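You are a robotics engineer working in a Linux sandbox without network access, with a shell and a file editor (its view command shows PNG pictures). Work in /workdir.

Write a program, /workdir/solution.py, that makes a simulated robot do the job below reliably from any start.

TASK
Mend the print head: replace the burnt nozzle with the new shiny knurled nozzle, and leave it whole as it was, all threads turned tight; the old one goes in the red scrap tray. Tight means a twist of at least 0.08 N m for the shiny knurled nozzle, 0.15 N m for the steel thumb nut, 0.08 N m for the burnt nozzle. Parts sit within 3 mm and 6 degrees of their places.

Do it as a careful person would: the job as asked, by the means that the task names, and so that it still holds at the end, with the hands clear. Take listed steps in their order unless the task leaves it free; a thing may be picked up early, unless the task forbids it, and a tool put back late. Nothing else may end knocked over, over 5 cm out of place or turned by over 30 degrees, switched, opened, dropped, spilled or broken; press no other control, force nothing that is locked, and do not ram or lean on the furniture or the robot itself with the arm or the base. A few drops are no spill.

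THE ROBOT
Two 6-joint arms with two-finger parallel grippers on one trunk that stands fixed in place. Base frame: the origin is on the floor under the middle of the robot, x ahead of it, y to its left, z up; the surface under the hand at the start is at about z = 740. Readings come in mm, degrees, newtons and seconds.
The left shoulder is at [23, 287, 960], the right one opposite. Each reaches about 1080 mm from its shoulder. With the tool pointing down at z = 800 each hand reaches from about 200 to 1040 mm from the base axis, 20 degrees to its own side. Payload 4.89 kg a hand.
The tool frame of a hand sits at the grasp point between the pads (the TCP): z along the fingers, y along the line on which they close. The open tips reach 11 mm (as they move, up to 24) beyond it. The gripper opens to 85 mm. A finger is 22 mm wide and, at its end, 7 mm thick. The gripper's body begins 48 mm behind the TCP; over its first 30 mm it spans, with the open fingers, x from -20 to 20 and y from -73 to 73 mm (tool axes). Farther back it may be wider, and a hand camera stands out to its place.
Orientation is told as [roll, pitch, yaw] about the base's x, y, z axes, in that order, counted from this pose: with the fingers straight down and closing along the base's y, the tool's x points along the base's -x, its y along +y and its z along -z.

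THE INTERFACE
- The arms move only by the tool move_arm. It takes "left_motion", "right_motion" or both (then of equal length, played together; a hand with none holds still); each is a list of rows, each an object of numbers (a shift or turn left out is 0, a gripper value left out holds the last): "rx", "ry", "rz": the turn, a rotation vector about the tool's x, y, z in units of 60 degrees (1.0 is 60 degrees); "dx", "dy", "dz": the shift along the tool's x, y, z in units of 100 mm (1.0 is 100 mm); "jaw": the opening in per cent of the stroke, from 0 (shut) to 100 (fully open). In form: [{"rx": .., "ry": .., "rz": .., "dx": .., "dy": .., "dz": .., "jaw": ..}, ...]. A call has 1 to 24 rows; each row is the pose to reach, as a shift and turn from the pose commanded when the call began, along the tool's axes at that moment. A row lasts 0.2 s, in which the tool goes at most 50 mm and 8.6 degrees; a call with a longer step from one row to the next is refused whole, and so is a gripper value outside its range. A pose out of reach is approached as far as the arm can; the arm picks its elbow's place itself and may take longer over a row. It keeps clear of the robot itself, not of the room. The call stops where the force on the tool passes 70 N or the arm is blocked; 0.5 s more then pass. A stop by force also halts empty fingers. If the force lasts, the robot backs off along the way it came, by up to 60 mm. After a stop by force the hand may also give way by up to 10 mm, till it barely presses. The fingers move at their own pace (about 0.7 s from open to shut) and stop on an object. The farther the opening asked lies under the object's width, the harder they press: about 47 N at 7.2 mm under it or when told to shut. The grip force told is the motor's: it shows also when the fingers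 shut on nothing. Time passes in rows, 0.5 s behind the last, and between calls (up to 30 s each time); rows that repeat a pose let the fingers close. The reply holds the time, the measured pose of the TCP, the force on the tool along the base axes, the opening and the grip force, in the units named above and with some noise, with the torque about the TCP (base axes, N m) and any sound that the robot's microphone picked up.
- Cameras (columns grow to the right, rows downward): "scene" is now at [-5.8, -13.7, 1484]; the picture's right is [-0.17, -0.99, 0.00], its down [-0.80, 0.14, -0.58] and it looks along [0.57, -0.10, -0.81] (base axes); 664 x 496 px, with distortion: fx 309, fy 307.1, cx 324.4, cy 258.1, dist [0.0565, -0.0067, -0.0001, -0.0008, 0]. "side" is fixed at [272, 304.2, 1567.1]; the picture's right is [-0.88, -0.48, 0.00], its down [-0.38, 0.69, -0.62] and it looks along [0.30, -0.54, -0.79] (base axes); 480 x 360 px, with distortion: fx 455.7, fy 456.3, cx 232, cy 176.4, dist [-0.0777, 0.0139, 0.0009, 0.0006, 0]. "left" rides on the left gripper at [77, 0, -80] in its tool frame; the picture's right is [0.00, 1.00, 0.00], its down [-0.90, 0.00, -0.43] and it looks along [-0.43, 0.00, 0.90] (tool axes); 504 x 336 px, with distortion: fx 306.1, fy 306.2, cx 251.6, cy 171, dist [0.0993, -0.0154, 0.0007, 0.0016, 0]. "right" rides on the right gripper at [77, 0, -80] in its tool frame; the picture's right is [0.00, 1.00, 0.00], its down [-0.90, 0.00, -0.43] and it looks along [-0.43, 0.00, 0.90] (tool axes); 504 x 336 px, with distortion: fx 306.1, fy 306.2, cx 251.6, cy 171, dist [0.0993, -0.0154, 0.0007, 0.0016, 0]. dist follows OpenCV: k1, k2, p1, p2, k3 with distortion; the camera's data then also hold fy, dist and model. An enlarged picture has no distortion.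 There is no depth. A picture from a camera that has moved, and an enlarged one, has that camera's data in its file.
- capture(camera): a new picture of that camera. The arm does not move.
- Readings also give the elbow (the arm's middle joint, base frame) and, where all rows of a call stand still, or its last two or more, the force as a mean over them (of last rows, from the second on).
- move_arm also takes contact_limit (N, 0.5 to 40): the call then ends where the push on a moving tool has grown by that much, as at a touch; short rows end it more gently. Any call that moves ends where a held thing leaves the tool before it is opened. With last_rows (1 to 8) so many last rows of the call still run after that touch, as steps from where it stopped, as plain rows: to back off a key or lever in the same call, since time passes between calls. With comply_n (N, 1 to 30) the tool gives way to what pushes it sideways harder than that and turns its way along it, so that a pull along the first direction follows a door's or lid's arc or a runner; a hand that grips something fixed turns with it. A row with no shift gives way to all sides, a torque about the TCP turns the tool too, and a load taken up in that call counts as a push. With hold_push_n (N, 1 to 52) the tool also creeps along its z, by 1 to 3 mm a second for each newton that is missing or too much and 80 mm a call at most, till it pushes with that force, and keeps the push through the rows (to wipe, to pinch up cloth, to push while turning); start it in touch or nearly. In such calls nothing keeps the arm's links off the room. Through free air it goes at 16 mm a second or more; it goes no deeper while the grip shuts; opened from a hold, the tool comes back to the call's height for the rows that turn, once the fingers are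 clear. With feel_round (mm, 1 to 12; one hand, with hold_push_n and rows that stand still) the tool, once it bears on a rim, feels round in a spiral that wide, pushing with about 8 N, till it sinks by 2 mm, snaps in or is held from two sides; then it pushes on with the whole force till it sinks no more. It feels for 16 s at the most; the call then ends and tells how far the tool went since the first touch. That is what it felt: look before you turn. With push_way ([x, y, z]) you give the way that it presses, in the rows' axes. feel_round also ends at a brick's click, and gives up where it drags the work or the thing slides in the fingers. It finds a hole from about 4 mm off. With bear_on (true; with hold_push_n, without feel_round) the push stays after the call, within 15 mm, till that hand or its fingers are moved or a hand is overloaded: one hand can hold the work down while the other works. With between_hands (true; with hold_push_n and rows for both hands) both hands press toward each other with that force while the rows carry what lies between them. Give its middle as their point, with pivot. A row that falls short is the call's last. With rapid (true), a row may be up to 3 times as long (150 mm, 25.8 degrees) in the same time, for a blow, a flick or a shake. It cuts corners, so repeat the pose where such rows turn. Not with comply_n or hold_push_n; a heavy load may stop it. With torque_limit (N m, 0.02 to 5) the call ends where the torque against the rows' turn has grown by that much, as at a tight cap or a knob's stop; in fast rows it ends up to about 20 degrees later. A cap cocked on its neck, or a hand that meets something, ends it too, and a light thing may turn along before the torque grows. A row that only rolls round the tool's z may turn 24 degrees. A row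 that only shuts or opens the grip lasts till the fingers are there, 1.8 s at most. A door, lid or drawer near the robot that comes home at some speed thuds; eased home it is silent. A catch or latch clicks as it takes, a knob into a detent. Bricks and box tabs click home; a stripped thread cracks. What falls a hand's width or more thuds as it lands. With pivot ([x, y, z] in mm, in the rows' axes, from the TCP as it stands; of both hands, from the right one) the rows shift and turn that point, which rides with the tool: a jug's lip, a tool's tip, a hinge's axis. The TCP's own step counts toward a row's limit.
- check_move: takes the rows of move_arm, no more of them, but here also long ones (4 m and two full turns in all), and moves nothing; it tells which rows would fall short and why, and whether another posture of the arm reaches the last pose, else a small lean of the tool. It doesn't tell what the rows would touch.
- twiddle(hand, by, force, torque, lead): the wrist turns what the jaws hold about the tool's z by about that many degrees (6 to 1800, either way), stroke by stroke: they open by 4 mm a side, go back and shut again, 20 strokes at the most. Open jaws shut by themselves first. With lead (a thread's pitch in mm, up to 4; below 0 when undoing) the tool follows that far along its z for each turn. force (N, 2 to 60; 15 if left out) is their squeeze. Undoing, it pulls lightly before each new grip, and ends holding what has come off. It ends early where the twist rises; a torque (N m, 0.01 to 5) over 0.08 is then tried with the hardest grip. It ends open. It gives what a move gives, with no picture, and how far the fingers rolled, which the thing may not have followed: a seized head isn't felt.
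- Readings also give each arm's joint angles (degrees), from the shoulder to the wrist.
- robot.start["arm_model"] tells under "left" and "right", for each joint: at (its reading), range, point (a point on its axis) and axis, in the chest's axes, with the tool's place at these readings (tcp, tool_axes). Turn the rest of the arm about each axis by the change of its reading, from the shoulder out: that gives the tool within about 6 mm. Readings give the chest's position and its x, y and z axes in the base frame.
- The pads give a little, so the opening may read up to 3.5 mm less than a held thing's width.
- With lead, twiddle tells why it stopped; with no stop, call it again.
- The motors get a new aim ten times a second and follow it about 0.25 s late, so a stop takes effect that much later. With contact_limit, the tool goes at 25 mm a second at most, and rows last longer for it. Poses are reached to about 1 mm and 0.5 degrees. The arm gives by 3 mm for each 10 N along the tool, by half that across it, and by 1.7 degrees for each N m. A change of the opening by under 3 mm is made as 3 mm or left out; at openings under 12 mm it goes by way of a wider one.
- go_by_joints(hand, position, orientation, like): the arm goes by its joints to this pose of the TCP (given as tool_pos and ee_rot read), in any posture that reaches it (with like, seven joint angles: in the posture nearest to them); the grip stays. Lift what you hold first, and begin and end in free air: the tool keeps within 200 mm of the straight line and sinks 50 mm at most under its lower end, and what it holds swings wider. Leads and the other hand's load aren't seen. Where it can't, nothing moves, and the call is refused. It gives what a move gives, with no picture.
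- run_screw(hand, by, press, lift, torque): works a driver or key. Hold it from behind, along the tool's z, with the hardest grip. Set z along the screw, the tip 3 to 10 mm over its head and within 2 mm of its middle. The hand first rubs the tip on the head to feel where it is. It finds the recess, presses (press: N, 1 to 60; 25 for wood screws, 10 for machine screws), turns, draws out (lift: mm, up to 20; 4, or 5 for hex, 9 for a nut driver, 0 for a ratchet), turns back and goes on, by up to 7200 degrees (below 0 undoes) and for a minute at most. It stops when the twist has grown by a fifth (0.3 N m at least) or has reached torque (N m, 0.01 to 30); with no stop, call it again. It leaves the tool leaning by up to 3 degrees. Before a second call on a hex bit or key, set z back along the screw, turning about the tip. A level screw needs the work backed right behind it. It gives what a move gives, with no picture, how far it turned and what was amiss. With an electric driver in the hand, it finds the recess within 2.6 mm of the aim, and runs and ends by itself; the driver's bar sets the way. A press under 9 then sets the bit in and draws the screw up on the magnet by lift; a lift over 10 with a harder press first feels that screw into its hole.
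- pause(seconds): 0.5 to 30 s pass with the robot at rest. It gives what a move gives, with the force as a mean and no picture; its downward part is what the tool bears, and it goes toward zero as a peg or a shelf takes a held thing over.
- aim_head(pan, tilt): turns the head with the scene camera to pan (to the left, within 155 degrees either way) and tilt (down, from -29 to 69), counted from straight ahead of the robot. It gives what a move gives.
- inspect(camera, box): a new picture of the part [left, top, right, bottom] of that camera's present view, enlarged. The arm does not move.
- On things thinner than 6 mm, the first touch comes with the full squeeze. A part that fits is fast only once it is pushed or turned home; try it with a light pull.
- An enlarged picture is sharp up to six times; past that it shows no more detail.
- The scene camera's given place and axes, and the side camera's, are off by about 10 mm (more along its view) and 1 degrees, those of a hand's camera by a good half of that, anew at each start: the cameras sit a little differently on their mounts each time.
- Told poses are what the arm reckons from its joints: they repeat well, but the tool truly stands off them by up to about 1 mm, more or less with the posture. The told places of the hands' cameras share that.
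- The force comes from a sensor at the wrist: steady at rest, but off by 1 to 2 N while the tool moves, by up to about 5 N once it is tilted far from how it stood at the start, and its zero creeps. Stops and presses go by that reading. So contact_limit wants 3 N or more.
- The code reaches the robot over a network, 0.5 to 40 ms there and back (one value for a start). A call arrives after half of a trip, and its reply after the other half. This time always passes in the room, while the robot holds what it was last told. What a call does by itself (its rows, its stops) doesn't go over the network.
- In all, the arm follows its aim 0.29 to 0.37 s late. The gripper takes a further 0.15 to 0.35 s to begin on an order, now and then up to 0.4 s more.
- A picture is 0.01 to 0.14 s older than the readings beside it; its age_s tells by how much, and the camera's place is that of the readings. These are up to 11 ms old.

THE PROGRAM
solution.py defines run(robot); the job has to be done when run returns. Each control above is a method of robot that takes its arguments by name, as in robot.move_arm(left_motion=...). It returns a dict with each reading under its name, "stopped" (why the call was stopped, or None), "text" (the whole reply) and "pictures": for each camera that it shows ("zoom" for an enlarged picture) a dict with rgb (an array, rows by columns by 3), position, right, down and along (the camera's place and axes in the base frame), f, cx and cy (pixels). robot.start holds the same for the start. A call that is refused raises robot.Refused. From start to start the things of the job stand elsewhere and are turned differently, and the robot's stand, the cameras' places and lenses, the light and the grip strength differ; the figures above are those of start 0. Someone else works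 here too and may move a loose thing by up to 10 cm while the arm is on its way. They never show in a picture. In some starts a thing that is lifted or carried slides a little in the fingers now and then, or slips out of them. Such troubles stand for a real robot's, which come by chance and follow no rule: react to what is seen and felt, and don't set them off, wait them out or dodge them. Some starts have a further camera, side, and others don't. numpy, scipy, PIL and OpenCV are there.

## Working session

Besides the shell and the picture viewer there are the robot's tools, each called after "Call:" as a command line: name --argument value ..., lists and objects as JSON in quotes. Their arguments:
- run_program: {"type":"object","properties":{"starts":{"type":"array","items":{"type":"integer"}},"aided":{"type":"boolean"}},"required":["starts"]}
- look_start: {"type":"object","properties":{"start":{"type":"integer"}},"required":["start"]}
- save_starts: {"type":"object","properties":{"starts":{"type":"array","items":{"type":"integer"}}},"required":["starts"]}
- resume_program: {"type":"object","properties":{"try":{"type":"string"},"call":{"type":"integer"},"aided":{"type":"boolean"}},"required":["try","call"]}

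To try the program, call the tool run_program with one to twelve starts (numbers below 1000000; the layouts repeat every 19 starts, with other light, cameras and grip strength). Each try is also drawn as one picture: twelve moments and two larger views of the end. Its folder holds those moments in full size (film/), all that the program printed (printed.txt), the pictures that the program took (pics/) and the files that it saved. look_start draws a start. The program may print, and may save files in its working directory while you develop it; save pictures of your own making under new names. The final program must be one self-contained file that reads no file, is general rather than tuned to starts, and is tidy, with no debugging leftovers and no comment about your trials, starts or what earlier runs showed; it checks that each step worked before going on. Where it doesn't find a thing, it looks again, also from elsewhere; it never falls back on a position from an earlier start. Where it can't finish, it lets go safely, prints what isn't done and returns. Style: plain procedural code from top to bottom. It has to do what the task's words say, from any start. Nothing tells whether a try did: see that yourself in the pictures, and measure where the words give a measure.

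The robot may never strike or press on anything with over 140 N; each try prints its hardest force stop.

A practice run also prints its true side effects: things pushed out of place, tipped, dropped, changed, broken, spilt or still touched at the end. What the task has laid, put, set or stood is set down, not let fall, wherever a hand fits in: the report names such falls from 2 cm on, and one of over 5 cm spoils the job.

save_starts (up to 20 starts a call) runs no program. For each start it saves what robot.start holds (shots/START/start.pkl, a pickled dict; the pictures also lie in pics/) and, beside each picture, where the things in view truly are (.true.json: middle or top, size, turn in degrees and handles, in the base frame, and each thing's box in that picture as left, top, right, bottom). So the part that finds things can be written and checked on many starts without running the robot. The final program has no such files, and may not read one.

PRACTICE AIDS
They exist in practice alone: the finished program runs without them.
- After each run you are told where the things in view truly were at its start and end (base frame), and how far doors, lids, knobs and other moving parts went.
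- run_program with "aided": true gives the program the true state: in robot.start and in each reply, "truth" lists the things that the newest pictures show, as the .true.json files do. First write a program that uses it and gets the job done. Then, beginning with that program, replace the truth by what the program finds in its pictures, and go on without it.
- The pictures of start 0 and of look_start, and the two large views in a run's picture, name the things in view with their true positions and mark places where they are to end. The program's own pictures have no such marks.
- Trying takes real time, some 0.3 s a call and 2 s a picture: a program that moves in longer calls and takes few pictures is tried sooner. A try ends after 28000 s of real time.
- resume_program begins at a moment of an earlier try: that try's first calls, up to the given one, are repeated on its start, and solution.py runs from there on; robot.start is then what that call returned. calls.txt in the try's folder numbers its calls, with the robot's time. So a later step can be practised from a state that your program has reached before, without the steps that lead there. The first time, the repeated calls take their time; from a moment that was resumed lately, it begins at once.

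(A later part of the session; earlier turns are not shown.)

Call:
run_program --starts '[300,301,302,303,304,305,306,307,308,309,310,311]'

```text
start 300: the program ran to its end; ended at 1223 s after 358 calls; force stops 0; side effects: none; picture: runs/049_start300/film.png
truly, at the start (base frame, mm): cooling duct middle [565.0, -10.0, 824.0], turned -90.0 degrees; shiny knurled nozzle middle [664.0, 5.0, 747.0], turned 112.0 degrees; silicone sock middle [565.0, 13.0, 831.0], turned -90.0 degrees; steel thumb nut middle [565.0, -41.0, 826.0], turned -90.0 degrees; burnt nozzle middle [565.0, 13.0, 831.0], turned -90.0 degrees; red scrap tray top [462.0, 48.0, 744.0], turned -132.0 degrees; sun gear middle [492.0, -230.0, 776.0], turned -90.0 degrees; hand crank middle [490.0, -327.0, 757.0], turned -94.0 degrees; ring gear middle [610.0, -240.0, 746.0], turned -90.0 degrees; planet gear middle [423.0, -270.0, 751.0], turned -79.0 degrees; planet gear middle [423.0, -345.0, 751.0], turned -68.0 degrees; planet gear middle [423.0, -195.0, 751.0], turned -90.0 degrees; gearbox base middle [605.0, -426.0, 769.0], turned -90.0 degrees; scrap tray middle [462.0, 48.0, 752.0], turned -132.0 degrees; nozzle stand middle [450.0, -95.0, 752.0], turned -90.0 degrees; shaft cap middle [490.0, -500.0, 747.0], turned 90.0 degrees
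truly, at the end (base frame, mm): cooling duct middle [565.0, -10.0, 824.0], turned -90.0 degrees; shiny knurled nozzle middle [565.0, 13.0, 831.0], turned 53.0 degrees; silicone sock middle [565.0, 13.0, 831.0], turned -2.0 degrees; steel thumb nut middle [565.0, -41.0, 826.0], turned -102.0 degrees; burnt nozzle middle [462.0, 48.0, 761.0], turned 59.0 degrees; red scrap tray top [462.0, 48.0, 744.0], turned -132.0 degrees; scrap tray middle [462.0, 48.0, 752.0], turned -132.0 degrees; nozzle stand middle [450.0, -95.0, 752.0], turned -90.0 degrees; planet gear middle [423.0, -195.0, 751.0], turned -90.0 degrees; sun gear middle [492.0, -230.0, 776.0], turned -90.0 degrees; skate bearing middle [420.0, -583.0, 755.0], turned -90.0 degrees; skate bearing middle [420.0, -529.0, 755.0], turned -90.0 degrees; bearing stand middle [420.0, -610.0, 748.0], turned -90.0 degrees; brass thumb nut middle [495.0, -565.0, 748.0], turned 90.0 degrees; brass thumb nut middle [495.0, -625.0, 748.0], turned 90.0 degrees; shaft cap middle [490.0, -500.0, 747.0], turned 90.0 degrees
Done: find and measure the head.
Done: find the new nozzle.
Done: take off the thumb nut.
Done: take off the cooling duct.
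Done: take off the silicone sock.
Done: put the burnt nozzle in the scrap tray.
Could not screw in the new nozzle: the new nozzle bore only 0.09 N m.
Done: screw in the new nozzle.
Done: press on the silicone sock.
Done: put on the cooling duct.
Done: screw on the thumb nut.
Done: see that the burnt nozzle lies in the scrap tray.

start 301: the program ran to its end; ended at 1260 s after 367 calls; force stops 0; side effects: none; picture: runs/049_start301/film.png
truly, at the start (base frame, mm): cooling duct middle [515.0, -10.0, 824.0], turned -90.0 degrees; shiny knurled nozzle middle [481.0, -113.0, 747.0], turned -7.0 degrees; silicone sock middle [515.0, 13.0, 831.0], turned -90.0 degrees; steel thumb nut middle [515.0, -41.0, 826.0], turned -90.0 degrees; burnt nozzle middle [515.0, 13.0, 831.0], turned -90.0 degrees; red scrap tray top [384.0, 21.0, 744.0], turned 5.0 degrees; sun gear middle [442.0, -230.0, 776.0], turned -90.0 degrees; ring gear middle [560.0, -240.0, 746.0], turned -90.0 degrees; hand crank middle [440.0, -327.0, 757.0], turned -94.0 degrees; gearbox base middle [555.0, -426.0, 769.0], turned -90.0 degrees; planet gear middle [373.0, -270.0, 751.0], turned -79.0 degrees; planet gear middle [373.0, -345.0, 751.0], turned -68.0 degrees; planet gear middle [373.0, -195.0, 751.0], turned -90.0 degrees; shaft cap middle [440.0, -500.0, 747.0], turned 90.0 degrees; nozzle stand middle [400.0, -95.0, 752.0], turned -90.0 degrees; gearbox leaflet middle [779.0, -515.0, 873.0], turned -90.0 degrees
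truly, at the end (base frame, mm): cooling duct middle [515.0, -10.0, 824.0], turned -90.0 degrees; shiny knurled nozzle middle [515.0, 13.0, 831.0], turned 57.0 degrees; silicone sock middle [515.0, 13.0, 831.0], turned -104.0 degrees; steel thumb nut middle [515.0, -41.0, 826.0], turned -129.0 degrees; burnt nozzle middle [384.0, 20.0, 761.0], turned -61.0 degrees; red scrap tray top [384.0, 21.0, 744.0], turned 5.0 degrees; scrap tray middle [384.0, 21.0, 752.0], turned 5.0 degrees; nozzle stand middle [400.0, -95.0, 752.0], turned -90.0 degrees; planet gear middle [373.0, -195.0, 751.0], turned -90.0 degrees; sun gear middle [442.0, -230.0, 776.0], turned -90.0 degrees; skate bearing middle [370.0, -583.0, 755.0], turned -90.0 degrees; skate bearing middle [370.0, -529.0, 755.0], turned -90.0 degrees; brass thumb nut middle [445.0, -565.0, 748.0], turned 90.0 degrees; planet gear middle [373.0, -270.0, 751.0], turned -79.0 degrees; brass thumb nut middle [445.0, -625.0, 748.0], turned 90.0 degrees; shaft cap middle [440.0, -500.0, 747.0], turned 90.0 degrees
Done: find and measure the head.
Done: find the new nozzle.
Done: take off the thumb nut.
Done: take off the cooling duct.
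Done: take off the silicone sock.
Done: put the burnt nozzle in the scrap tray.
Done: screw in the new nozzle.
Done: press on the silicone sock.
Done: put on the cooling duct.
Done: screw on the thumb nut.
Done: see that the burnt nozzle lies in the scrap tray.

start 302: the program ran to its end; ended at 1249 s after 358 calls; force stops 0; side effects: none; picture: runs/049_start302/film.png
truly, at the start (base frame, mm): cooling duct middle [665.0, -59.0, 824.0], turned -90.0 degrees; shiny knurled nozzle middle [557.0, -65.0, 747.0], turned -150.0 degrees; silicone sock middle [665.0, -37.0, 831.0], turned -90.0 degrees; steel thumb nut middle [665.0, -91.0, 826.0], turned -90.0 degrees; burnt nozzle middle [665.0, -37.0, 831.0], turned -90.0 degrees; red scrap tray top [758.0, -93.0, 744.0], turned 169.0 degrees; sun gear middle [592.0, -280.0, 776.0], turned -90.0 degrees; hand crank middle [591.0, -377.0, 757.0], turned -94.0 degrees; ring gear middle [710.0, -290.0, 746.0], turned -90.0 degrees; gearbox base middle [705.0, -476.0, 769.0], turned -90.0 degrees; planet gear middle [523.0, -395.0, 751.0], turned -68.0 degrees; planet gear middle [523.0, -320.0, 751.0], turned -79.0 degrees; planet gear middle [523.0, -245.0, 751.0], turned -90.0 degrees; shaft cap middle [590.0, -550.0, 747.0], turned 90.0 degrees; nozzle stand middle [550.0, -145.0, 752.0], turned -90.0 degrees; gearbox leaflet middle [929.0, -565.0, 873.0], turned -90.0 degrees
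truly, at the end (base frame, mm): cooling duct middle [665.0, -59.0, 824.0], turned -90.0 degrees; shiny knurled nozzle middle [665.0, -37.0, 831.0], turned 56.0 degrees; silicone sock middle [665.0, -37.0, 831.0], turned 14.0 degrees; steel thumb nut middle [665.0, -91.0, 826.0], turned 81.0 degrees; burnt nozzle middle [759.0, -92.0, 761.0], turned -27.0 degrees; red scrap tray top [758.0, -93.0, 744.0], turned 169.0 degrees; scrap tray middle [758.0, -93.0, 752.0], turned 169.0 degrees; print head leaflet middle [929.0, -115.0, 873.0], turned -90.0 degrees; ring gear middle [710.0, -290.0, 746.0], turned -90.0 degrees; nozzle stand middle [550.0, -145.0, 752.0], turned -90.0 degrees; sun gear middle [592.0, -280.0, 776.0], turned -90.0 degrees; planet gear middle [523.0, -245.0, 751.0], turned -90.0 degrees; skate bearing middle [520.0, -579.0, 755.0], turned -90.0 degrees; skate bearing middle [520.0, -633.0, 755.0], turned -90.0 degrees; planet gear middle [523.0, -320.0, 751.0], turned -79.0 degrees; bearing stand middle [520.0, -660.0, 748.0], turned -90.0 degrees
Done: find and measure the head.
Done: find the new nozzle.
Could not take off the thumb nut: stopped in row 5 (left hand): the held thing left the tool; the commanded pose is now the measured one.
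Done: take off the thumb nut.
Done: take off the cooling duct.
Done: take off the silicone sock.
Done: put the burnt nozzle in the scrap tray.
Done: screw in the new nozzle.
Could not press on the silicone sock: the silicone sock is no longer where it was.
Done: press on the silicone sock.
Done: put on the cooling duct.
Done: screw on the thumb nut.
Done: see that the burnt nozzle lies in the scrap tray.

start 303: the program ran to its end; ended at 896 s after 311 calls; force stops 0; side effects: none; picture: runs/049_start303/film.png
truly, at the start (base frame, mm): cooling duct middle [465.0, -10.0, 824.0], turned -90.0 degrees; shiny knurled nozzle middle [411.0, 123.0, 747.0], turned 65.0 degrees; silicone sock middle [465.0, 13.0, 831.0], turned -90.0 degrees; steel thumb nut middle [465.0, -41.0, 826.0], turned -90.0 degrees; burnt nozzle middle [465.0, 13.0, 831.0], turned -90.0 degrees; red scrap tray top [345.0, 80.0, 744.0], turned -90.0 degrees; ring gear middle [510.0, -240.0, 746.0], turned -90.0 degrees; sun gear middle [392.0, -230.0, 776.0], turned -90.0 degrees; print head leaflet middle [756.0, -73.0, 873.0], turned -87.0 degrees; hand crank middle [390.0, -327.0, 757.0], turned -94.0 degrees; planet gear middle [323.0, -195.0, 751.0], turned -90.0 degrees; nozzle stand middle [350.0, -95.0, 752.0], turned -90.0 degrees; planet gear middle [323.0, -270.0, 751.0], turned -79.0 degrees; gearbox base middle [505.0, -426.0, 769.0], turned -90.0 degrees; planet gear middle [323.0, -345.0, 751.0], turned -68.0 degrees; gearbox leaflet middle [729.0, -515.0, 873.0], turned -90.0 degrees
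truly, at the end (base frame, mm): cooling duct middle [574.0, 22.0, 750.0], turned -31.0 degrees; shiny knurled nozzle middle [418.0, 99.0, 747.0], turned -34.0 degrees; silicone sock middle [555.0, -37.0, 752.0], turned 122.0 degrees; steel thumb nut middle [449.0, -118.0, 747.0], turned -107.0 degrees; burnt nozzle middle [373.0, 93.0, 752.0], turned 12.0 degrees; red scrap tray top [368.0, 101.0, 744.0], turned -116.0 degrees; scrap tray middle [368.0, 101.0, 752.0], turned -116.0 degrees; nozzle stand middle [350.0, -95.0, 752.0], turned -90.0 degrees; planet gear middle [323.0, -195.0, 751.0], turned -90.0 degrees; brass thumb nut middle [395.0, -565.0, 748.0], turned 90.0 degrees; skate bearing middle [320.0, -583.0, 755.0], turned -90.0 degrees; skate bearing middle [320.0, -529.0, 755.0], turned -90.0 degrees; brass thumb nut middle [395.0, -625.0, 748.0], turned 90.0 degrees; shaft cap middle [390.0, -500.0, 747.0], turned 90.0 degrees; sun gear middle [392.0, -230.0, 776.0], turned -90.0 degrees; bearing stand middle [320.0, -610.0, 748.0], turned -90.0 degrees
Done: find and measure the head.
Done: find the new nozzle.
Done: take off the thumb nut.
Done: take off the cooling duct.
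Done: take off the silicone sock.
Done: put the burnt nozzle in the scrap tray.
Could not screw in the new nozzle: the fingers did not pass around the new nozzle.
Could not screw in the new nozzle: the jaws shut to 20 mm, not on the new nozzle.
Could not screw in the new nozzle: the fingers did not pass around the new nozzle.
Could not screw in the new nozzle: the fingers did not pass around the new nozzle.
Could not screw in the new nozzle: the fingers did not pass around the new nozzle.
Could not screw in the new nozzle: the fingers did not pass around the new nozzle.
Could not screw in the new nozzle: the fingers did not pass around the new nozzle.
Could not screw in the new nozzle: the fingers did not pass around the new nozzle.
Not done: screw in the new nozzle; press on the silicone sock; put on the cooling duct; screw on the thumb nut; see that the burnt nozzle lies in the scrap tray.

start 304: the program ran to its end; ended at 1403 s after 432 calls; force stops 0; side effects: none; picture: runs/049_start304/film.png
truly, at the start (base frame, mm): cooling duct middle [565.0, -60.0, 824.0], turned -90.0 degrees; shiny knurled nozzle middle [604.0, -88.0, 753.0], turned -50.0 degrees; silicone sock middle [565.0, -37.0, 831.0], turned -90.0 degrees; steel thumb nut middle [565.0, -91.0, 826.0], turned -90.0 degrees; burnt nozzle middle [565.0, -37.0, 831.0], turned -90.0 degrees; red scrap tray top [463.0, -44.0, 744.0], turned 38.0 degrees; gearbox base middle [605.0, -476.0, 769.0], turned -90.0 degrees; gearbox leaflet middle [829.0, -565.0, 873.0], turned -90.0 degrees; ring gear middle [610.0, -290.0, 746.0], turned -90.0 degrees; hand crank middle [490.0, -377.0, 757.0], turned -94.0 degrees; sun gear middle [492.0, -280.0, 776.0], turned -90.0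 degrees; planet gear middle [423.0, -395.0, 751.0], turned -68.0 degrees; shaft cap middle [490.0, -550.0, 747.0], turned 90.0 degrees; scrap tray middle [463.0, -44.0, 752.0], turned 38.0 degrees; print head leaflet middle [817.0, -123.0, 873.0], turned -86.0 degrees; planet gear middle [423.0, -320.0, 751.0], turned -79.0 degrees
truly, at the end (base frame, mm): cooling duct middle [565.0, -59.0, 824.0], turned -90.0 degrees; shiny knurled nozzle middle [565.0, -37.0, 831.0], turned 95.0 degrees; silicone sock middle [565.0, -37.0, 831.0], turned -105.0 degrees; steel thumb nut middle [565.0, -91.0, 826.0], turned 15.0 degrees; burnt nozzle middle [472.0, -38.0, 752.0], turned -62.0 degrees; red scrap tray top [463.0, -44.0, 744.0], turned 38.0 degrees; scrap tray middle [463.0, -44.0, 752.0], turned 38.0 degrees; nozzle stand middle [450.0, -145.0, 752.0], turned -90.0 degrees; planet gear middle [423.0, -245.0, 751.0], turned -90.0 degrees; sun gear middle [492.0, -280.0, 776.0], turned -90.0 degrees; skate bearing middle [420.0, -579.0, 755.0], turned -90.0 degrees; planet gear middle [423.0, -320.0, 751.0], turned -79.0 degrees; skate bearing middle [420.0, -633.0, 755.0], turned -90.0 degrees; ring gear middle [610.0, -290.0, 746.0], turned -90.0 degrees; shaft cap middle [490.0, -550.0, 747.0], turned 90.0 degrees; brass thumb nut middle [495.0, -615.0, 748.0], turned 90.0 degrees
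Done: find and measure the head.
Done: find the new nozzle.
Done: take off the thumb nut.
Done: take off the cooling duct.
Done: take off the silicone sock.
Done: put the burnt nozzle in the scrap tray.
Done: screw in the new nozzle.
Done: press on the silicone sock.
Done: put on the cooling duct.
Could not screw on the thumb nut: stopped in row 4 (left hand): the held thing left the tool; the commanded pose is now the measured one.
Done: screw on the thumb nut.
Done: see that the burnt nozzle lies in the scrap tray.

start 305: the program crashed; ended at 5 s after 3 calls; force stops 0; side effects: none; picture: runs/049_start305/film.png
truly, at the start (base frame, mm): cooling duct middle [615.0, 90.0, 824.0], turned -90.0 degrees; shiny knurled nozzle middle [489.0, 79.0, 747.0], turned 51.0 degrees; silicone sock middle [615.0, 113.0, 831.0], turned -90.0 degrees; steel thumb nut middle [615.0, 59.0, 826.0], turned -90.0 degrees; burnt nozzle middle [615.0, 113.0, 831.0], turned -90.0 degrees; red scrap tray top [495.0, 180.0, 744.0], turned -90.0 degrees; sun gear middle [542.0, -130.0, 776.0], turned -90.0 degrees; planet gear middle [473.0, -95.0, 751.0], turned -90.0 degrees; nozzle stand middle [500.0, 5.0, 752.0], turned -90.0 degrees; planet gear middle [473.0, -170.0, 751.0], turned -79.0 degrees; ring gear middle [660.0, -140.0, 746.0], turned -90.0 degrees; hand crank middle [540.0, -227.0, 757.0], turned -94.0 degrees; planet gear middle [473.0, -245.0, 751.0], turned -68.0 degrees; gearbox base middle [655.0, -326.0, 769.0], turned -90.0 degrees; scrap tray middle [495.0, 180.0, 752.0], turned -90.0 degrees; print head leaflet middle [898.0, 26.0, 873.0], turned -87.0 degrees
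truly, at the end (base frame, mm): cooling duct middle [615.0, 90.0, 824.0], turned -90.0 degrees; shiny knurled nozzle middle [489.0, 79.0, 747.0], turned 51.0 degrees; silicone sock middle [615.0, 113.0, 831.0], turned -90.0 degrees; steel thumb nut middle [615.0, 59.0, 826.0], turned -90.0 degrees; red scrap tray top [495.0, 180.0, 744.0], turned -90.0 degrees; skate bearing middle [470.0, -483.0, 755.0], turned -90.0 degrees; bearing stand middle [470.0, -510.0, 748.0], turned -90.0 degrees; skate bearing middle [470.0, -429.0, 755.0], turned -90.0 degrees; brass thumb nut middle [545.0, -525.0, 748.0], turned 90.0 degrees; brass thumb nut middle [545.0, -465.0, 748.0], turned 90.0 degrees; shaft cap middle [540.0, -400.0, 747.0], turned 90.0 degrees; scrap tray middle [495.0, 180.0, 752.0], turned -90.0 degrees; three-armed cover middle [659.0, -527.0, 751.0], turned -82.0 degrees
Traceback (most recent call last):
  File "solution.py", line 1363, in run
    step(*part)
    ~~~~^^^^^^^
  File "solution.py", line 661, in measure_head
    find_head()
    ~~~~~~~~~^^
  File "solution.py", line 609, in find_head
    for outlook in outlooks():
                   ~~~~~~~~^^
  File "solution.py", line 600, in outlooks
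    travel(place, 0, 380)
    ~~~~~~^^^^^^^^^^^^^^^
  File "solution.py", line 399, in travel
    move(*station(place, yaw, height), jaw)
          ~~~~~~~^^^^^^^^^^^^^^^^^^^^
  File "solution.py", line 384, in station
    place = SHOULDER + (place - SHOULDER) * min(1, reach / apart(place, SHOULDER))
                        ~~~~~~^~~~~~~~~~
ValueError: operands could not be broadcast together with shapes (2,) (3,)

start 306: the program ran to its end; ended at 2226 s after 767 calls; force stops 0; side effects: none; picture: runs/049_start306/film.png
truly, at the start (base frame, mm): cooling duct middle [665.0, -9.0, 824.0], turned -90.0 degrees; shiny knurled nozzle middle [757.0, -95.0, 747.0], turned -66.0 degrees; silicone sock middle [665.0, 13.0, 831.0], turned -90.0 degrees; steel thumb nut middle [665.0, -41.0, 826.0], turned -90.0 degrees; burnt nozzle middle [665.0, 13.0, 831.0], turned -90.0 degrees; red scrap tray top [548.0, 43.0, 744.0], turned -95.0 degrees; scrap tray middle [548.0, 43.0, 752.0], turned -95.0 degrees; sun gear middle [592.0, -230.0, 776.0], turned -90.0 degrees; hand crank middle [591.0, -327.0, 757.0], turned -94.0 degrees; planet gear middle [523.0, -270.0, 751.0], turned -79.0 degrees; planet gear middle [523.0, -345.0, 751.0], turned -68.0 degrees; ring gear middle [710.0, -240.0, 746.0], turned -90.0 degrees; planet gear middle [523.0, -195.0, 751.0], turned -90.0 degrees; gearbox base middle [705.0, -426.0, 769.0], turned -90.0 degrees; shaft cap middle [590.0, -500.0, 747.0], turned 90.0 degrees; nozzle stand middle [550.0, -95.0, 752.0], turned -90.0 degrees
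truly, at the end (base frame, mm): cooling duct middle [665.0, -9.0, 824.0], turned -91.0 degrees; shiny knurled nozzle middle [665.0, 13.0, 831.0], turned 82.0 degrees; silicone sock middle [665.0, 13.0, 831.0], turned 175.0 degrees; steel thumb nut middle [667.0, -30.0, 831.0], turned -1.0 degrees; burnt nozzle middle [548.0, 44.0, 761.0], turned -39.0 degrees; red scrap tray top [548.0, 43.0, 744.0], turned -95.0 degrees; nozzle stand middle [550.0, -95.0, 752.0], turned -90.0 degrees; sun gear middle [592.0, -230.0, 776.0], turned -90.0 degrees; scrap tray middle [548.0, 43.0, 752.0], turned -95.0 degrees; planet gear middle [523.0, -195.0, 751.0], turned -90.0 degrees; ring gear middle [710.0, -240.0, 746.0], turned -90.0 degrees; print head leaflet middle [929.0, -65.0, 873.0], turned -90.0 degrees; planet gear middle [523.0, -270.0, 751.0], turned -79.0 degrees; hand crank middle [591.0, -327.0, 757.0], turned -94.0 degrees; planet gear middle [523.0, -345.0, 751.0], turned -68.0 degrees; skate bearing middle [520.0, -583.0, 755.0], turned -90.0 degrees
Done: find and measure the head.
Done: find the new nozzle.
Done: take off the thumb nut.
Done: take off the cooling duct.
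Done: take off the silicone sock.
Done: put the burnt nozzle in the scrap tray.
Done: screw in the new nozzle.
Done: press on the silicone sock.
Done: put on the cooling duct.
Could not screw on the thumb nut: stopped in row 2 (left hand): the held thing left the tool; the commanded pose is now the measured one.
Could not screw on the thumb nut: the fingers did not pass around the thumb nut.
Could not screw on the thumb nut: stopped in row 2 (left hand): the held thing left the tool; the commanded pose is now the measured one.
Could not screw on the thumb nut: the jaws shut to 14 mm, not on the thumb nut.
Could not screw on the thumb nut: the jaws shut to 14 mm, not on the thumb nut.
Could not screw on the thumb nut: the thumb nut is no longer where it was.
Could not screw on the thumb nut: the fingers did not pass around the thumb nut.
Could not screw on the thumb nut: the thumb nut is not in sight.
Not done: screw on the thumb nut; see that the burnt nozzle lies in the scrap tray.

start 307: the program ran to its end; ended at 3011 s after 1225 calls; force stops 0; side effects: none; picture: runs/049_start307/film.png
truly, at the start (base frame, mm): cooling duct middle [615.0, -10.0, 824.0], turned -90.0 degrees; shiny knurled nozzle middle [567.0, -96.0, 747.0], turned 179.0 degrees; silicone sock middle [615.0, 13.0, 831.0], turned -90.0 degrees; steel thumb nut middle [615.0, -41.0, 826.0], turned -90.0 degrees; burnt nozzle middle [615.0, 13.0, 831.0], turned -90.0 degrees; red scrap tray top [632.0, 106.0, 744.0], turned -90.0 degrees; sun gear middle [542.0, -230.0, 776.0], turned -90.0 degrees; hand crank middle [540.0, -327.0, 757.0], turned -94.0 degrees; planet gear middle [473.0, -270.0, 751.0], turned -79.0 degrees; planet gear middle [473.0, -345.0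, 751.0], turned -68.0 degrees; planet gear middle [473.0, -195.0, 751.0], turned -90.0 degrees; ring gear middle [660.0, -240.0, 746.0], turned -90.0 degrees; gearbox base middle [655.0, -426.0, 769.0], turned -90.0 degrees; nozzle stand middle [500.0, -95.0, 752.0], turned -90.0 degrees; shaft cap middle [540.0, -500.0, 747.0], turned 90.0 degrees; skate bearing middle [470.0, -529.0, 755.0], turned -90.0 degrees
truly, at the end (base frame, mm): cooling duct middle [615.0, -10.0, 824.0], turned -90.0 degrees; shiny knurled nozzle middle [615.0, 13.0, 831.0], turned 60.0 degrees; silicone sock middle [615.0, 13.0, 831.0], turned -92.0 degrees; steel thumb nut middle [615.0, -41.0, 826.0], turned 167.0 degrees; burnt nozzle middle [632.0, 106.0, 761.0], turned 57.0 degrees; red scrap tray top [632.0, 106.0, 744.0], turned -90.0 degrees; scrap tray middle [632.0, 106.0, 752.0], turned -90.0 degrees; print head leaflet middle [866.0, -75.0, 873.0], turned -92.0 degrees; nozzle stand middle [500.0, -95.0, 752.0], turned -90.0 degrees; skate bearing middle [470.0, -583.0, 755.0], turned -90.0 degrees; skate bearing middle [470.0, -529.0, 755.0], turned -90.0 degrees; bearing stand middle [470.0, -610.0, 748.0], turned -90.0 degrees; brass thumb nut middle [545.0, -565.0, 748.0], turned 90.0 degrees; shaft cap middle [540.0, -500.0, 747.0], turned 90.0 degrees; brass thumb nut middle [545.0, -625.0, 748.0], turned 90.0 degrees; sun gear middle [542.0, -230.0, 776.0], turned -90.0 degrees
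Done: find and measure the head.
Done: find the new nozzle.
Done: take off the thumb nut.
Done: take off the cooling duct.
Done: take off the silicone sock.
Done: put the burnt nozzle in the scrap tray.
Done: screw in the new nozzle.
Done: press on the silicone sock.
Done: put on the cooling duct.
Could not screw on the thumb nut: stopped in row 5 (left hand): the held thing left the tool; the commanded pose is now the measured one.
Could not screw on the thumb nut: a pose was out of reach.
While letting go: stopped in row 5 (left hand): the held thing left the tool; the commanded pose is now the measured one.
Could not screw on the thumb nut: the thumb nut is not in sight.
Could not screw on the thumb nut: the thumb nut is not in sight.
Could not screw on the thumb nut: the thumb nut is not in sight.
Could not screw on the thumb nut: the thumb nut is not in sight.
Could not screw on the thumb nut: the thumb nut is not in sight.
Done: screw on the thumb nut.
Done: see that the burnt nozzle lies in the scrap tray.

start 308: the program ran to its end; ended at 1372 s after 438 calls; force stops 0; side effects: none; picture: runs/049_start308/film.png
truly, at the start (base frame, mm): cooling duct middle [615.0, 41.0, 824.0], turned -90.0 degrees; shiny knurled nozzle middle [621.0, -63.0, 747.0], turned -143.0 degrees; silicone sock middle [615.0, 63.0, 831.0], turned -90.0 degrees; steel thumb nut middle [615.0, 9.0, 826.0], turned -90.0 degrees; burnt nozzle middle [615.0, 63.0, 831.0], turned -90.0 degrees; red scrap tray top [513.0, 79.0, 744.0], turned 113.0 degrees; gearbox base middle [655.0, -376.0, 769.0], turned -90.0 degrees; gearbox leaflet middle [879.0, -465.0, 873.0], turned -90.0 degrees; ring gear middle [660.0, -190.0, 746.0], turned -90.0 degrees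; hand crank middle [541.0, -277.0, 757.0], turned -94.0 degrees; sun gear middle [542.0, -180.0, 776.0], turned -90.0 degrees; shaft cap middle [540.0, -450.0, 747.0], turned 90.0 degrees; planet gear middle [473.0, -295.0, 751.0], turned -68.0 degrees; planet gear middle [473.0, -220.0, 751.0], turned -79.0 degrees; brass thumb nut middle [545.0, -515.0, 748.0], turned 90.0 degrees; three-armed cover middle [659.0, -577.0, 751.0], turned -82.0 degrees
truly, at the end (base frame, mm): cooling duct middle [615.0, 41.0, 824.0], turned -90.0 degrees; shiny knurled nozzle middle [615.0, 63.0, 831.0], turned 66.0 degrees; silicone sock middle [615.0, 63.0, 831.0], turned -96.0 degrees; steel thumb nut middle [615.0, 9.0, 826.0], turned 25.0 degrees; burnt nozzle middle [514.0, 81.0, 761.0], turned -23.0 degrees; red scrap tray top [513.0, 79.0, 744.0], turned 113.0 degrees; scrap tray middle [513.0, 79.0, 752.0], turned 113.0 degrees; nozzle stand middle [500.0, -45.0, 752.0], turned -90.0 degrees; planet gear middle [473.0, -145.0, 751.0], turned -90.0 degrees; sun gear middle [542.0, -180.0, 776.0], turned -90.0 degrees; skate bearing middle [470.0, -533.0, 755.0], turned -90.0 degrees; skate bearing middle [470.0, -479.0, 755.0], turned -90.0 degrees; bearing stand middle [470.0, -560.0, 748.0], turned -90.0 degrees; planet gear middle [473.0, -220.0, 751.0], turned -79.0 degrees; ring gear middle [660.0, -190.0, 746.0], turned -90.0 degrees; brass thumb nut middle [545.0, -575.0, 748.0], turned 90.0 degrees
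Done: find and measure the head.
Done: find the new nozzle.
Done: take off the thumb nut.
Done: take off the cooling duct.
Done: take off the silicone sock.
Done: put the burnt nozzle in the scrap tray.
Done: screw in the new nozzle.
Could not press on the silicone sock: the silicone sock does not go onto its seat.
Done: press on the silicone sock.
Could not put on the cooling duct: stopped in row 4 (left hand): the held thing left the tool; the commanded pose is now the measured one.
Could not put on the cooling duct: stopped in row 2 (left hand): the held thing left the tool; the commanded pose is now the measured one.
Done: put on the cooling duct.
Done: screw on the thumb nut.
Done: see that the burnt nozzle lies in the scrap tray.

start 309: the program ran to its end; ended at 1225 s after 368 calls; force stops 0; side effects: none; picture: runs/049_start309/film.png
truly, at the start (base frame, mm): cooling duct middle [515.0, 140.0, 824.0], turned -90.0 degrees; shiny knurled nozzle middle [645.0, 116.0, 747.0], turned -91.0 degrees; silicone sock middle [515.0, 163.0, 831.0], turned -90.0 degrees; steel thumb nut middle [515.0, 109.0, 826.0], turned -90.0 degrees; burnt nozzle middle [515.0, 163.0, 831.0], turned -90.0 degrees; red scrap tray top [424.0, 208.0, 744.0], turned -15.0 degrees; scrap tray middle [424.0, 208.0, 752.0], turned -15.0 degrees; sun gear middle [442.0, -80.0, 776.0], turned -90.0 degrees; planet gear middle [373.0, -45.0, 751.0], turned -90.0 degrees; ring gear middle [560.0, -90.0, 746.0], turned -90.0 degrees; planet gear middle [373.0, -120.0, 751.0], turned -79.0 degrees; nozzle stand middle [400.0, 55.0, 752.0], turned -90.0 degrees; hand crank middle [440.0, -177.0, 757.0], turned -94.0 degrees; planet gear middle [373.0, -195.0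, 751.0], turned -68.0 degrees; print head leaflet middle [776.0, 78.0, 873.0], turned -91.0 degrees; gearbox base middle [555.0, -276.0, 769.0], turned -90.0 degrees
truly, at the end (base frame, mm): cooling duct middle [515.0, 141.0, 824.0], turned -90.0 degrees; shiny knurled nozzle middle [515.0, 163.0, 831.0], turned 15.0 degrees; silicone sock middle [515.0, 163.0, 831.0], turned -89.0 degrees; steel thumb nut middle [515.0, 109.0, 826.0], turned 45.0 degrees; burnt nozzle middle [424.0, 209.0, 761.0], turned 30.0 degrees; red scrap tray top [424.0, 208.0, 744.0], turned -15.0 degrees; scrap tray middle [424.0, 208.0, 752.0], turned -15.0 degrees; nozzle stand middle [400.0, 55.0, 752.0], turned -90.0 degrees; planet gear middle [373.0, -45.0, 751.0], turned -90.0 degrees; sun gear middle [442.0, -80.0, 776.0], turned -90.0 degrees; brass thumb nut middle [445.0, -475.0, 748.0], turned 90.0 degrees; skate bearing middle [370.0, -433.0, 755.0], turned -90.0 degrees; bearing stand middle [370.0, -460.0, 748.0], turned -90.0 degrees; brass thumb nut middle [445.0, -415.0, 748.0], turned 90.0 degrees; skate bearing middle [370.0, -379.0, 755.0], turned -90.0 degrees; ring gear middle [560.0, -90.0, 746.0], turned -90.0 degrees
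Done: find and measure the head.
Done: find the new nozzle.
Done: take off the thumb nut.
Done: take off the cooling duct.
Done: take off the silicone sock.
Done: put the burnt nozzle in the scrap tray.
Done: screw in the new nozzle.
Done: press on the silicone sock.
Done: put on the cooling duct.
Done: screw on the thumb nut.
Done: see that the burnt nozzle lies in the scrap tray.

start 310: the program ran to its end; ended at 1247 s after 376 calls; force stops 0; side effects: none; picture: runs/049_start310/film.png
truly, at the start (base frame, mm): cooling duct middle [515.0, 141.0, 824.0], turned -90.0 degrees; shiny knurled nozzle middle [370.0, 107.0, 747.0], turned 146.0 degrees; silicone sock middle [515.0, 163.0, 831.0], turned -90.0 degrees; steel thumb nut middle [515.0, 109.0, 826.0], turned -90.0 degrees; burnt nozzle middle [515.0, 163.0, 831.0], turned -90.0 degrees; red scrap tray top [395.0, 230.0, 744.0], turned -90.0 degrees; ring gear middle [560.0, -90.0, 746.0], turned -90.0 degrees; sun gear middle [442.0, -80.0, 776.0], turned -90.0 degrees; hand crank middle [440.0, -177.0, 757.0], turned -94.0 degrees; planet gear middle [373.0, -45.0, 751.0], turned -90.0 degrees; planet gear middle [373.0, -120.0, 751.0], turned -79.0 degrees; nozzle stand middle [400.0, 55.0, 752.0], turned -90.0 degrees; print head leaflet middle [801.0, 83.0, 873.0], turned -93.0 degrees; gearbox base middle [555.0, -276.0, 769.0], turned -90.0 degrees; planet gear middle [373.0, -195.0, 751.0], turned -68.0 degrees; scrap tray middle [395.0, 230.0, 752.0], turned -90.0 degrees
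truly, at the end (base frame, mm): cooling duct middle [515.0, 141.0, 824.0], turned -91.0 degrees; shiny knurled nozzle middle [515.0, 163.0, 831.0], turned 21.0 degrees; silicone sock middle [515.0, 163.0, 831.0], turned -90.0 degrees; steel thumb nut middle [515.0, 109.0, 826.0], turned 25.0 degrees; burnt nozzle middle [395.0, 230.0, 761.0], turned -30.0 degrees; red scrap tray top [395.0, 230.0, 744.0], turned -90.0 degrees; scrap tray middle [395.0, 230.0, 752.0], turned -90.0 degrees; nozzle stand middle [400.0, 55.0, 752.0], turned -90.0 degrees; planet gear middle [373.0, -45.0, 751.0], turned -90.0 degrees; brass thumb nut middle [445.0, -475.0, 748.0], turned 90.0 degrees; skate bearing middle [370.0, -433.0, 755.0], turned -90.0 degrees; sun gear middle [442.0, -80.0, 776.0], turned -90.0 degrees; bearing stand middle [370.0, -460.0, 748.0], turned -90.0 degrees; brass thumb nut middle [445.0, -415.0, 748.0], turned 90.0 degrees; skate bearing middle [370.0, -379.0, 755.0], turned -90.0 degrees; three-armed cover middle [559.0, -477.0, 751.0], turned -82.0 degrees
Done: find and measure the head.
Done: find the new nozzle.
Done: take off the thumb nut.
Done: take off the cooling duct.
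Done: take off the silicone sock.
Done: put the burnt nozzle in the scrap tray.
Done: screw in the new nozzle.
Done: press on the silicone sock.
Done: put on the cooling duct.
Done: screw on the thumb nut.
Done: see that the burnt nozzle lies in the scrap tray.

start 311: the program ran to its end; ended at 1244 s after 359 calls; force stops 0; side effects: none; picture: runs/049_start311/film.png
truly, at the start (base frame, mm): cooling duct middle [615.0, -60.0, 824.0], turned -90.0 degrees; shiny knurled nozzle middle [671.0, -171.0, 747.0], turned -101.0 degrees; silicone sock middle [615.0, -37.0, 831.0], turned -90.0 degrees; steel thumb nut middle [615.0, -91.0, 826.0], turned -90.0 degrees; burnt nozzle middle [615.0, -37.0, 831.0], turned -90.0 degrees; red scrap tray top [712.0, -43.0, 744.0], turned -103.0 degrees; sun gear middle [542.0, -280.0, 776.0], turned -90.0 degrees; planet gear middle [473.0, -245.0, 751.0], turned -90.0 degrees; planet gear middle [473.0, -320.0, 751.0], turned -79.0 degrees; nozzle stand middle [500.0, -145.0, 752.0], turned -90.0 degrees; hand crank middle [540.0, -377.0, 757.0], turned -94.0 degrees; ring gear middle [660.0, -290.0, 746.0], turned -90.0 degrees; planet gear middle [473.0, -395.0, 751.0], turned -68.0 degrees; scrap tray middle [712.0, -43.0, 752.0], turned -103.0 degrees; gearbox base middle [655.0, -476.0, 769.0], turned -90.0 degrees
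truly, at the end (base frame, mm): cooling duct middle [615.0, -59.0, 824.0], turned -90.0 degrees; shiny knurled nozzle middle [615.0, -37.0, 831.0], turned 64.0 degrees; silicone sock middle [615.0, -37.0, 831.0], turned -165.0 degrees; steel thumb nut middle [615.0, -91.0, 826.0], turned -135.0 degrees; burnt nozzle middle [712.0, -43.0, 761.0], turned -101.0 degrees; red scrap tray top [712.0, -43.0, 744.0], turned -103.0 degrees; scrap tray middle [712.0, -43.0, 752.0], turned -103.0 degrees; print head leaflet middle [884.0, -117.0, 873.0], turned -90.0 degrees; nozzle stand middle [500.0, -145.0, 752.0], turned -90.0 degrees; ring gear middle [660.0, -290.0, 746.0], turned -90.0 degrees; sun gear middle [542.0, -280.0, 776.0], turned -90.0 degrees; skate bearing middle [470.0, -579.0, 755.0], turned -90.0 degrees; skate bearing middle [470.0, -633.0, 755.0], turned -90.0 degrees; bearing stand middle [470.0, -660.0, 748.0], turned -90.0 degrees; planet gear middle [473.0, -245.0, 751.0], turned -90.0 degrees; shaft cap middle [540.0, -550.0, 747.0], turned 90.0 degrees
Done: find and measure the head.
Done: find the new nozzle.
Done: take off the thumb nut.
Could not take off the cooling duct: stopped in row 5 (left hand): the held thing left the tool; the commanded pose is now the measured one.
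Done: take off the cooling duct.
Could not take off the silicone sock: stopped in row 5 (left hand): the held thing left the tool; the commanded pose is now the measured one.
Done: take off the silicone sock.
Done: put the burnt nozzle in the scrap tray.
Done: screw in the new nozzle.
Done: press on the silicone sock.
Done: put on the cooling duct.
Could not screw on the thumb nut: the thumb nut is no longer where it was.
Done: screw on the thumb nut.
Done: see that the burnt nozzle lies in the scrap tray.
```

```bash
cd /workdir; ls runs/049_start305/pics runs/049_start305; ls runs/049_start303/pics | wc -l; ls runs/049_start303/pics | tail -50 | tr '\n' ' '; cat pv.py; ls runs/049_start306/pics | tail -5
```

```text
runs/049_start305:
calls.txt
film
film.png
pics
printed.txt
solution.py

runs/049_start305/pics:
000_left.json
000_left.png
000_right.json
000_right.png
000_scene.json
000_scene.png
000_side.json
000_side.png
001_left.json
001_left.png
003_scene.json
003_scene.png
132
201_left.json 201_left.png 213_zoom.json 213_zoom.png 216_zoom.json 216_zoom.png 222_zoom.json 222_zoom.png 230_zoom.json 230_zoom.png 232_zoom.json 232_zoom.png 237_zoom.json 237_zoom.png 248_zoom.json 248_zoom.png 250_zoom.json 250_zoom.png 256_zoom.json 256_zoom.png 265_zoom.json 265_zoom.png 267_zoom.json 267_zoom.png 273_zoom.json 273_zoom.png 281_zoom.json 281_zoom.png 283_zoom.json 283_zoom.png 290_zoom.json 290_zoom.png 298_zoom.json 298_zoom.png 300_zoom.json 300_zoom.png 305_zoom.json 305_zoom.png 313_zoom.json 313_zoom.png 316_zoom.json 316_zoom.png 321_zoom.json 321_zoom.png 329_zoom.json 329_zoom.png 331_zoom.json 331_zoom.png 336_zoom.json 336_zoom.png # pv.py run from to [cols]: montage of the program's pictures
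import sys,glob,json,cv2,numpy as np
run,a,b=sys.argv[1],int(sys.argv[2]),int(sys.argv[3]); cols=int(sys.argv[4]) if len(sys.argv)>4 else 6
fs=sorted((int(f.split('/')[-1].split('_')[0]),f) for f in glob.glob(f'runs/{run}/pics/*.png')); fs=[x for x in fs if a<=x[0]<=b][:cols*5]
W,H=1800//cols,1200//cols; M=np.zeros(((len(fs)+cols-1)//cols*H,cols*W,3),np.uint8)
for k,(n,f) in enumerate(fs):
    i=cv2.resize(cv2.imread(f),(W,H),interpolation=cv2.INTER_AREA); j=json.load(open(f[:-3]+'json'))
    cv2.putText(i,'%d %s'%(n,np.round(j['position']).astype(int)),(3,13),0,0.45,(255,0,255),1); M[k//cols*H:k//cols*H+H,k%cols*W:k%cols*W+W]=i
cv2.imwrite('m.png',M)
807_zoom.png
809_zoom.json
809_zoom.png
811_zoom.json
811_zoom.png
```

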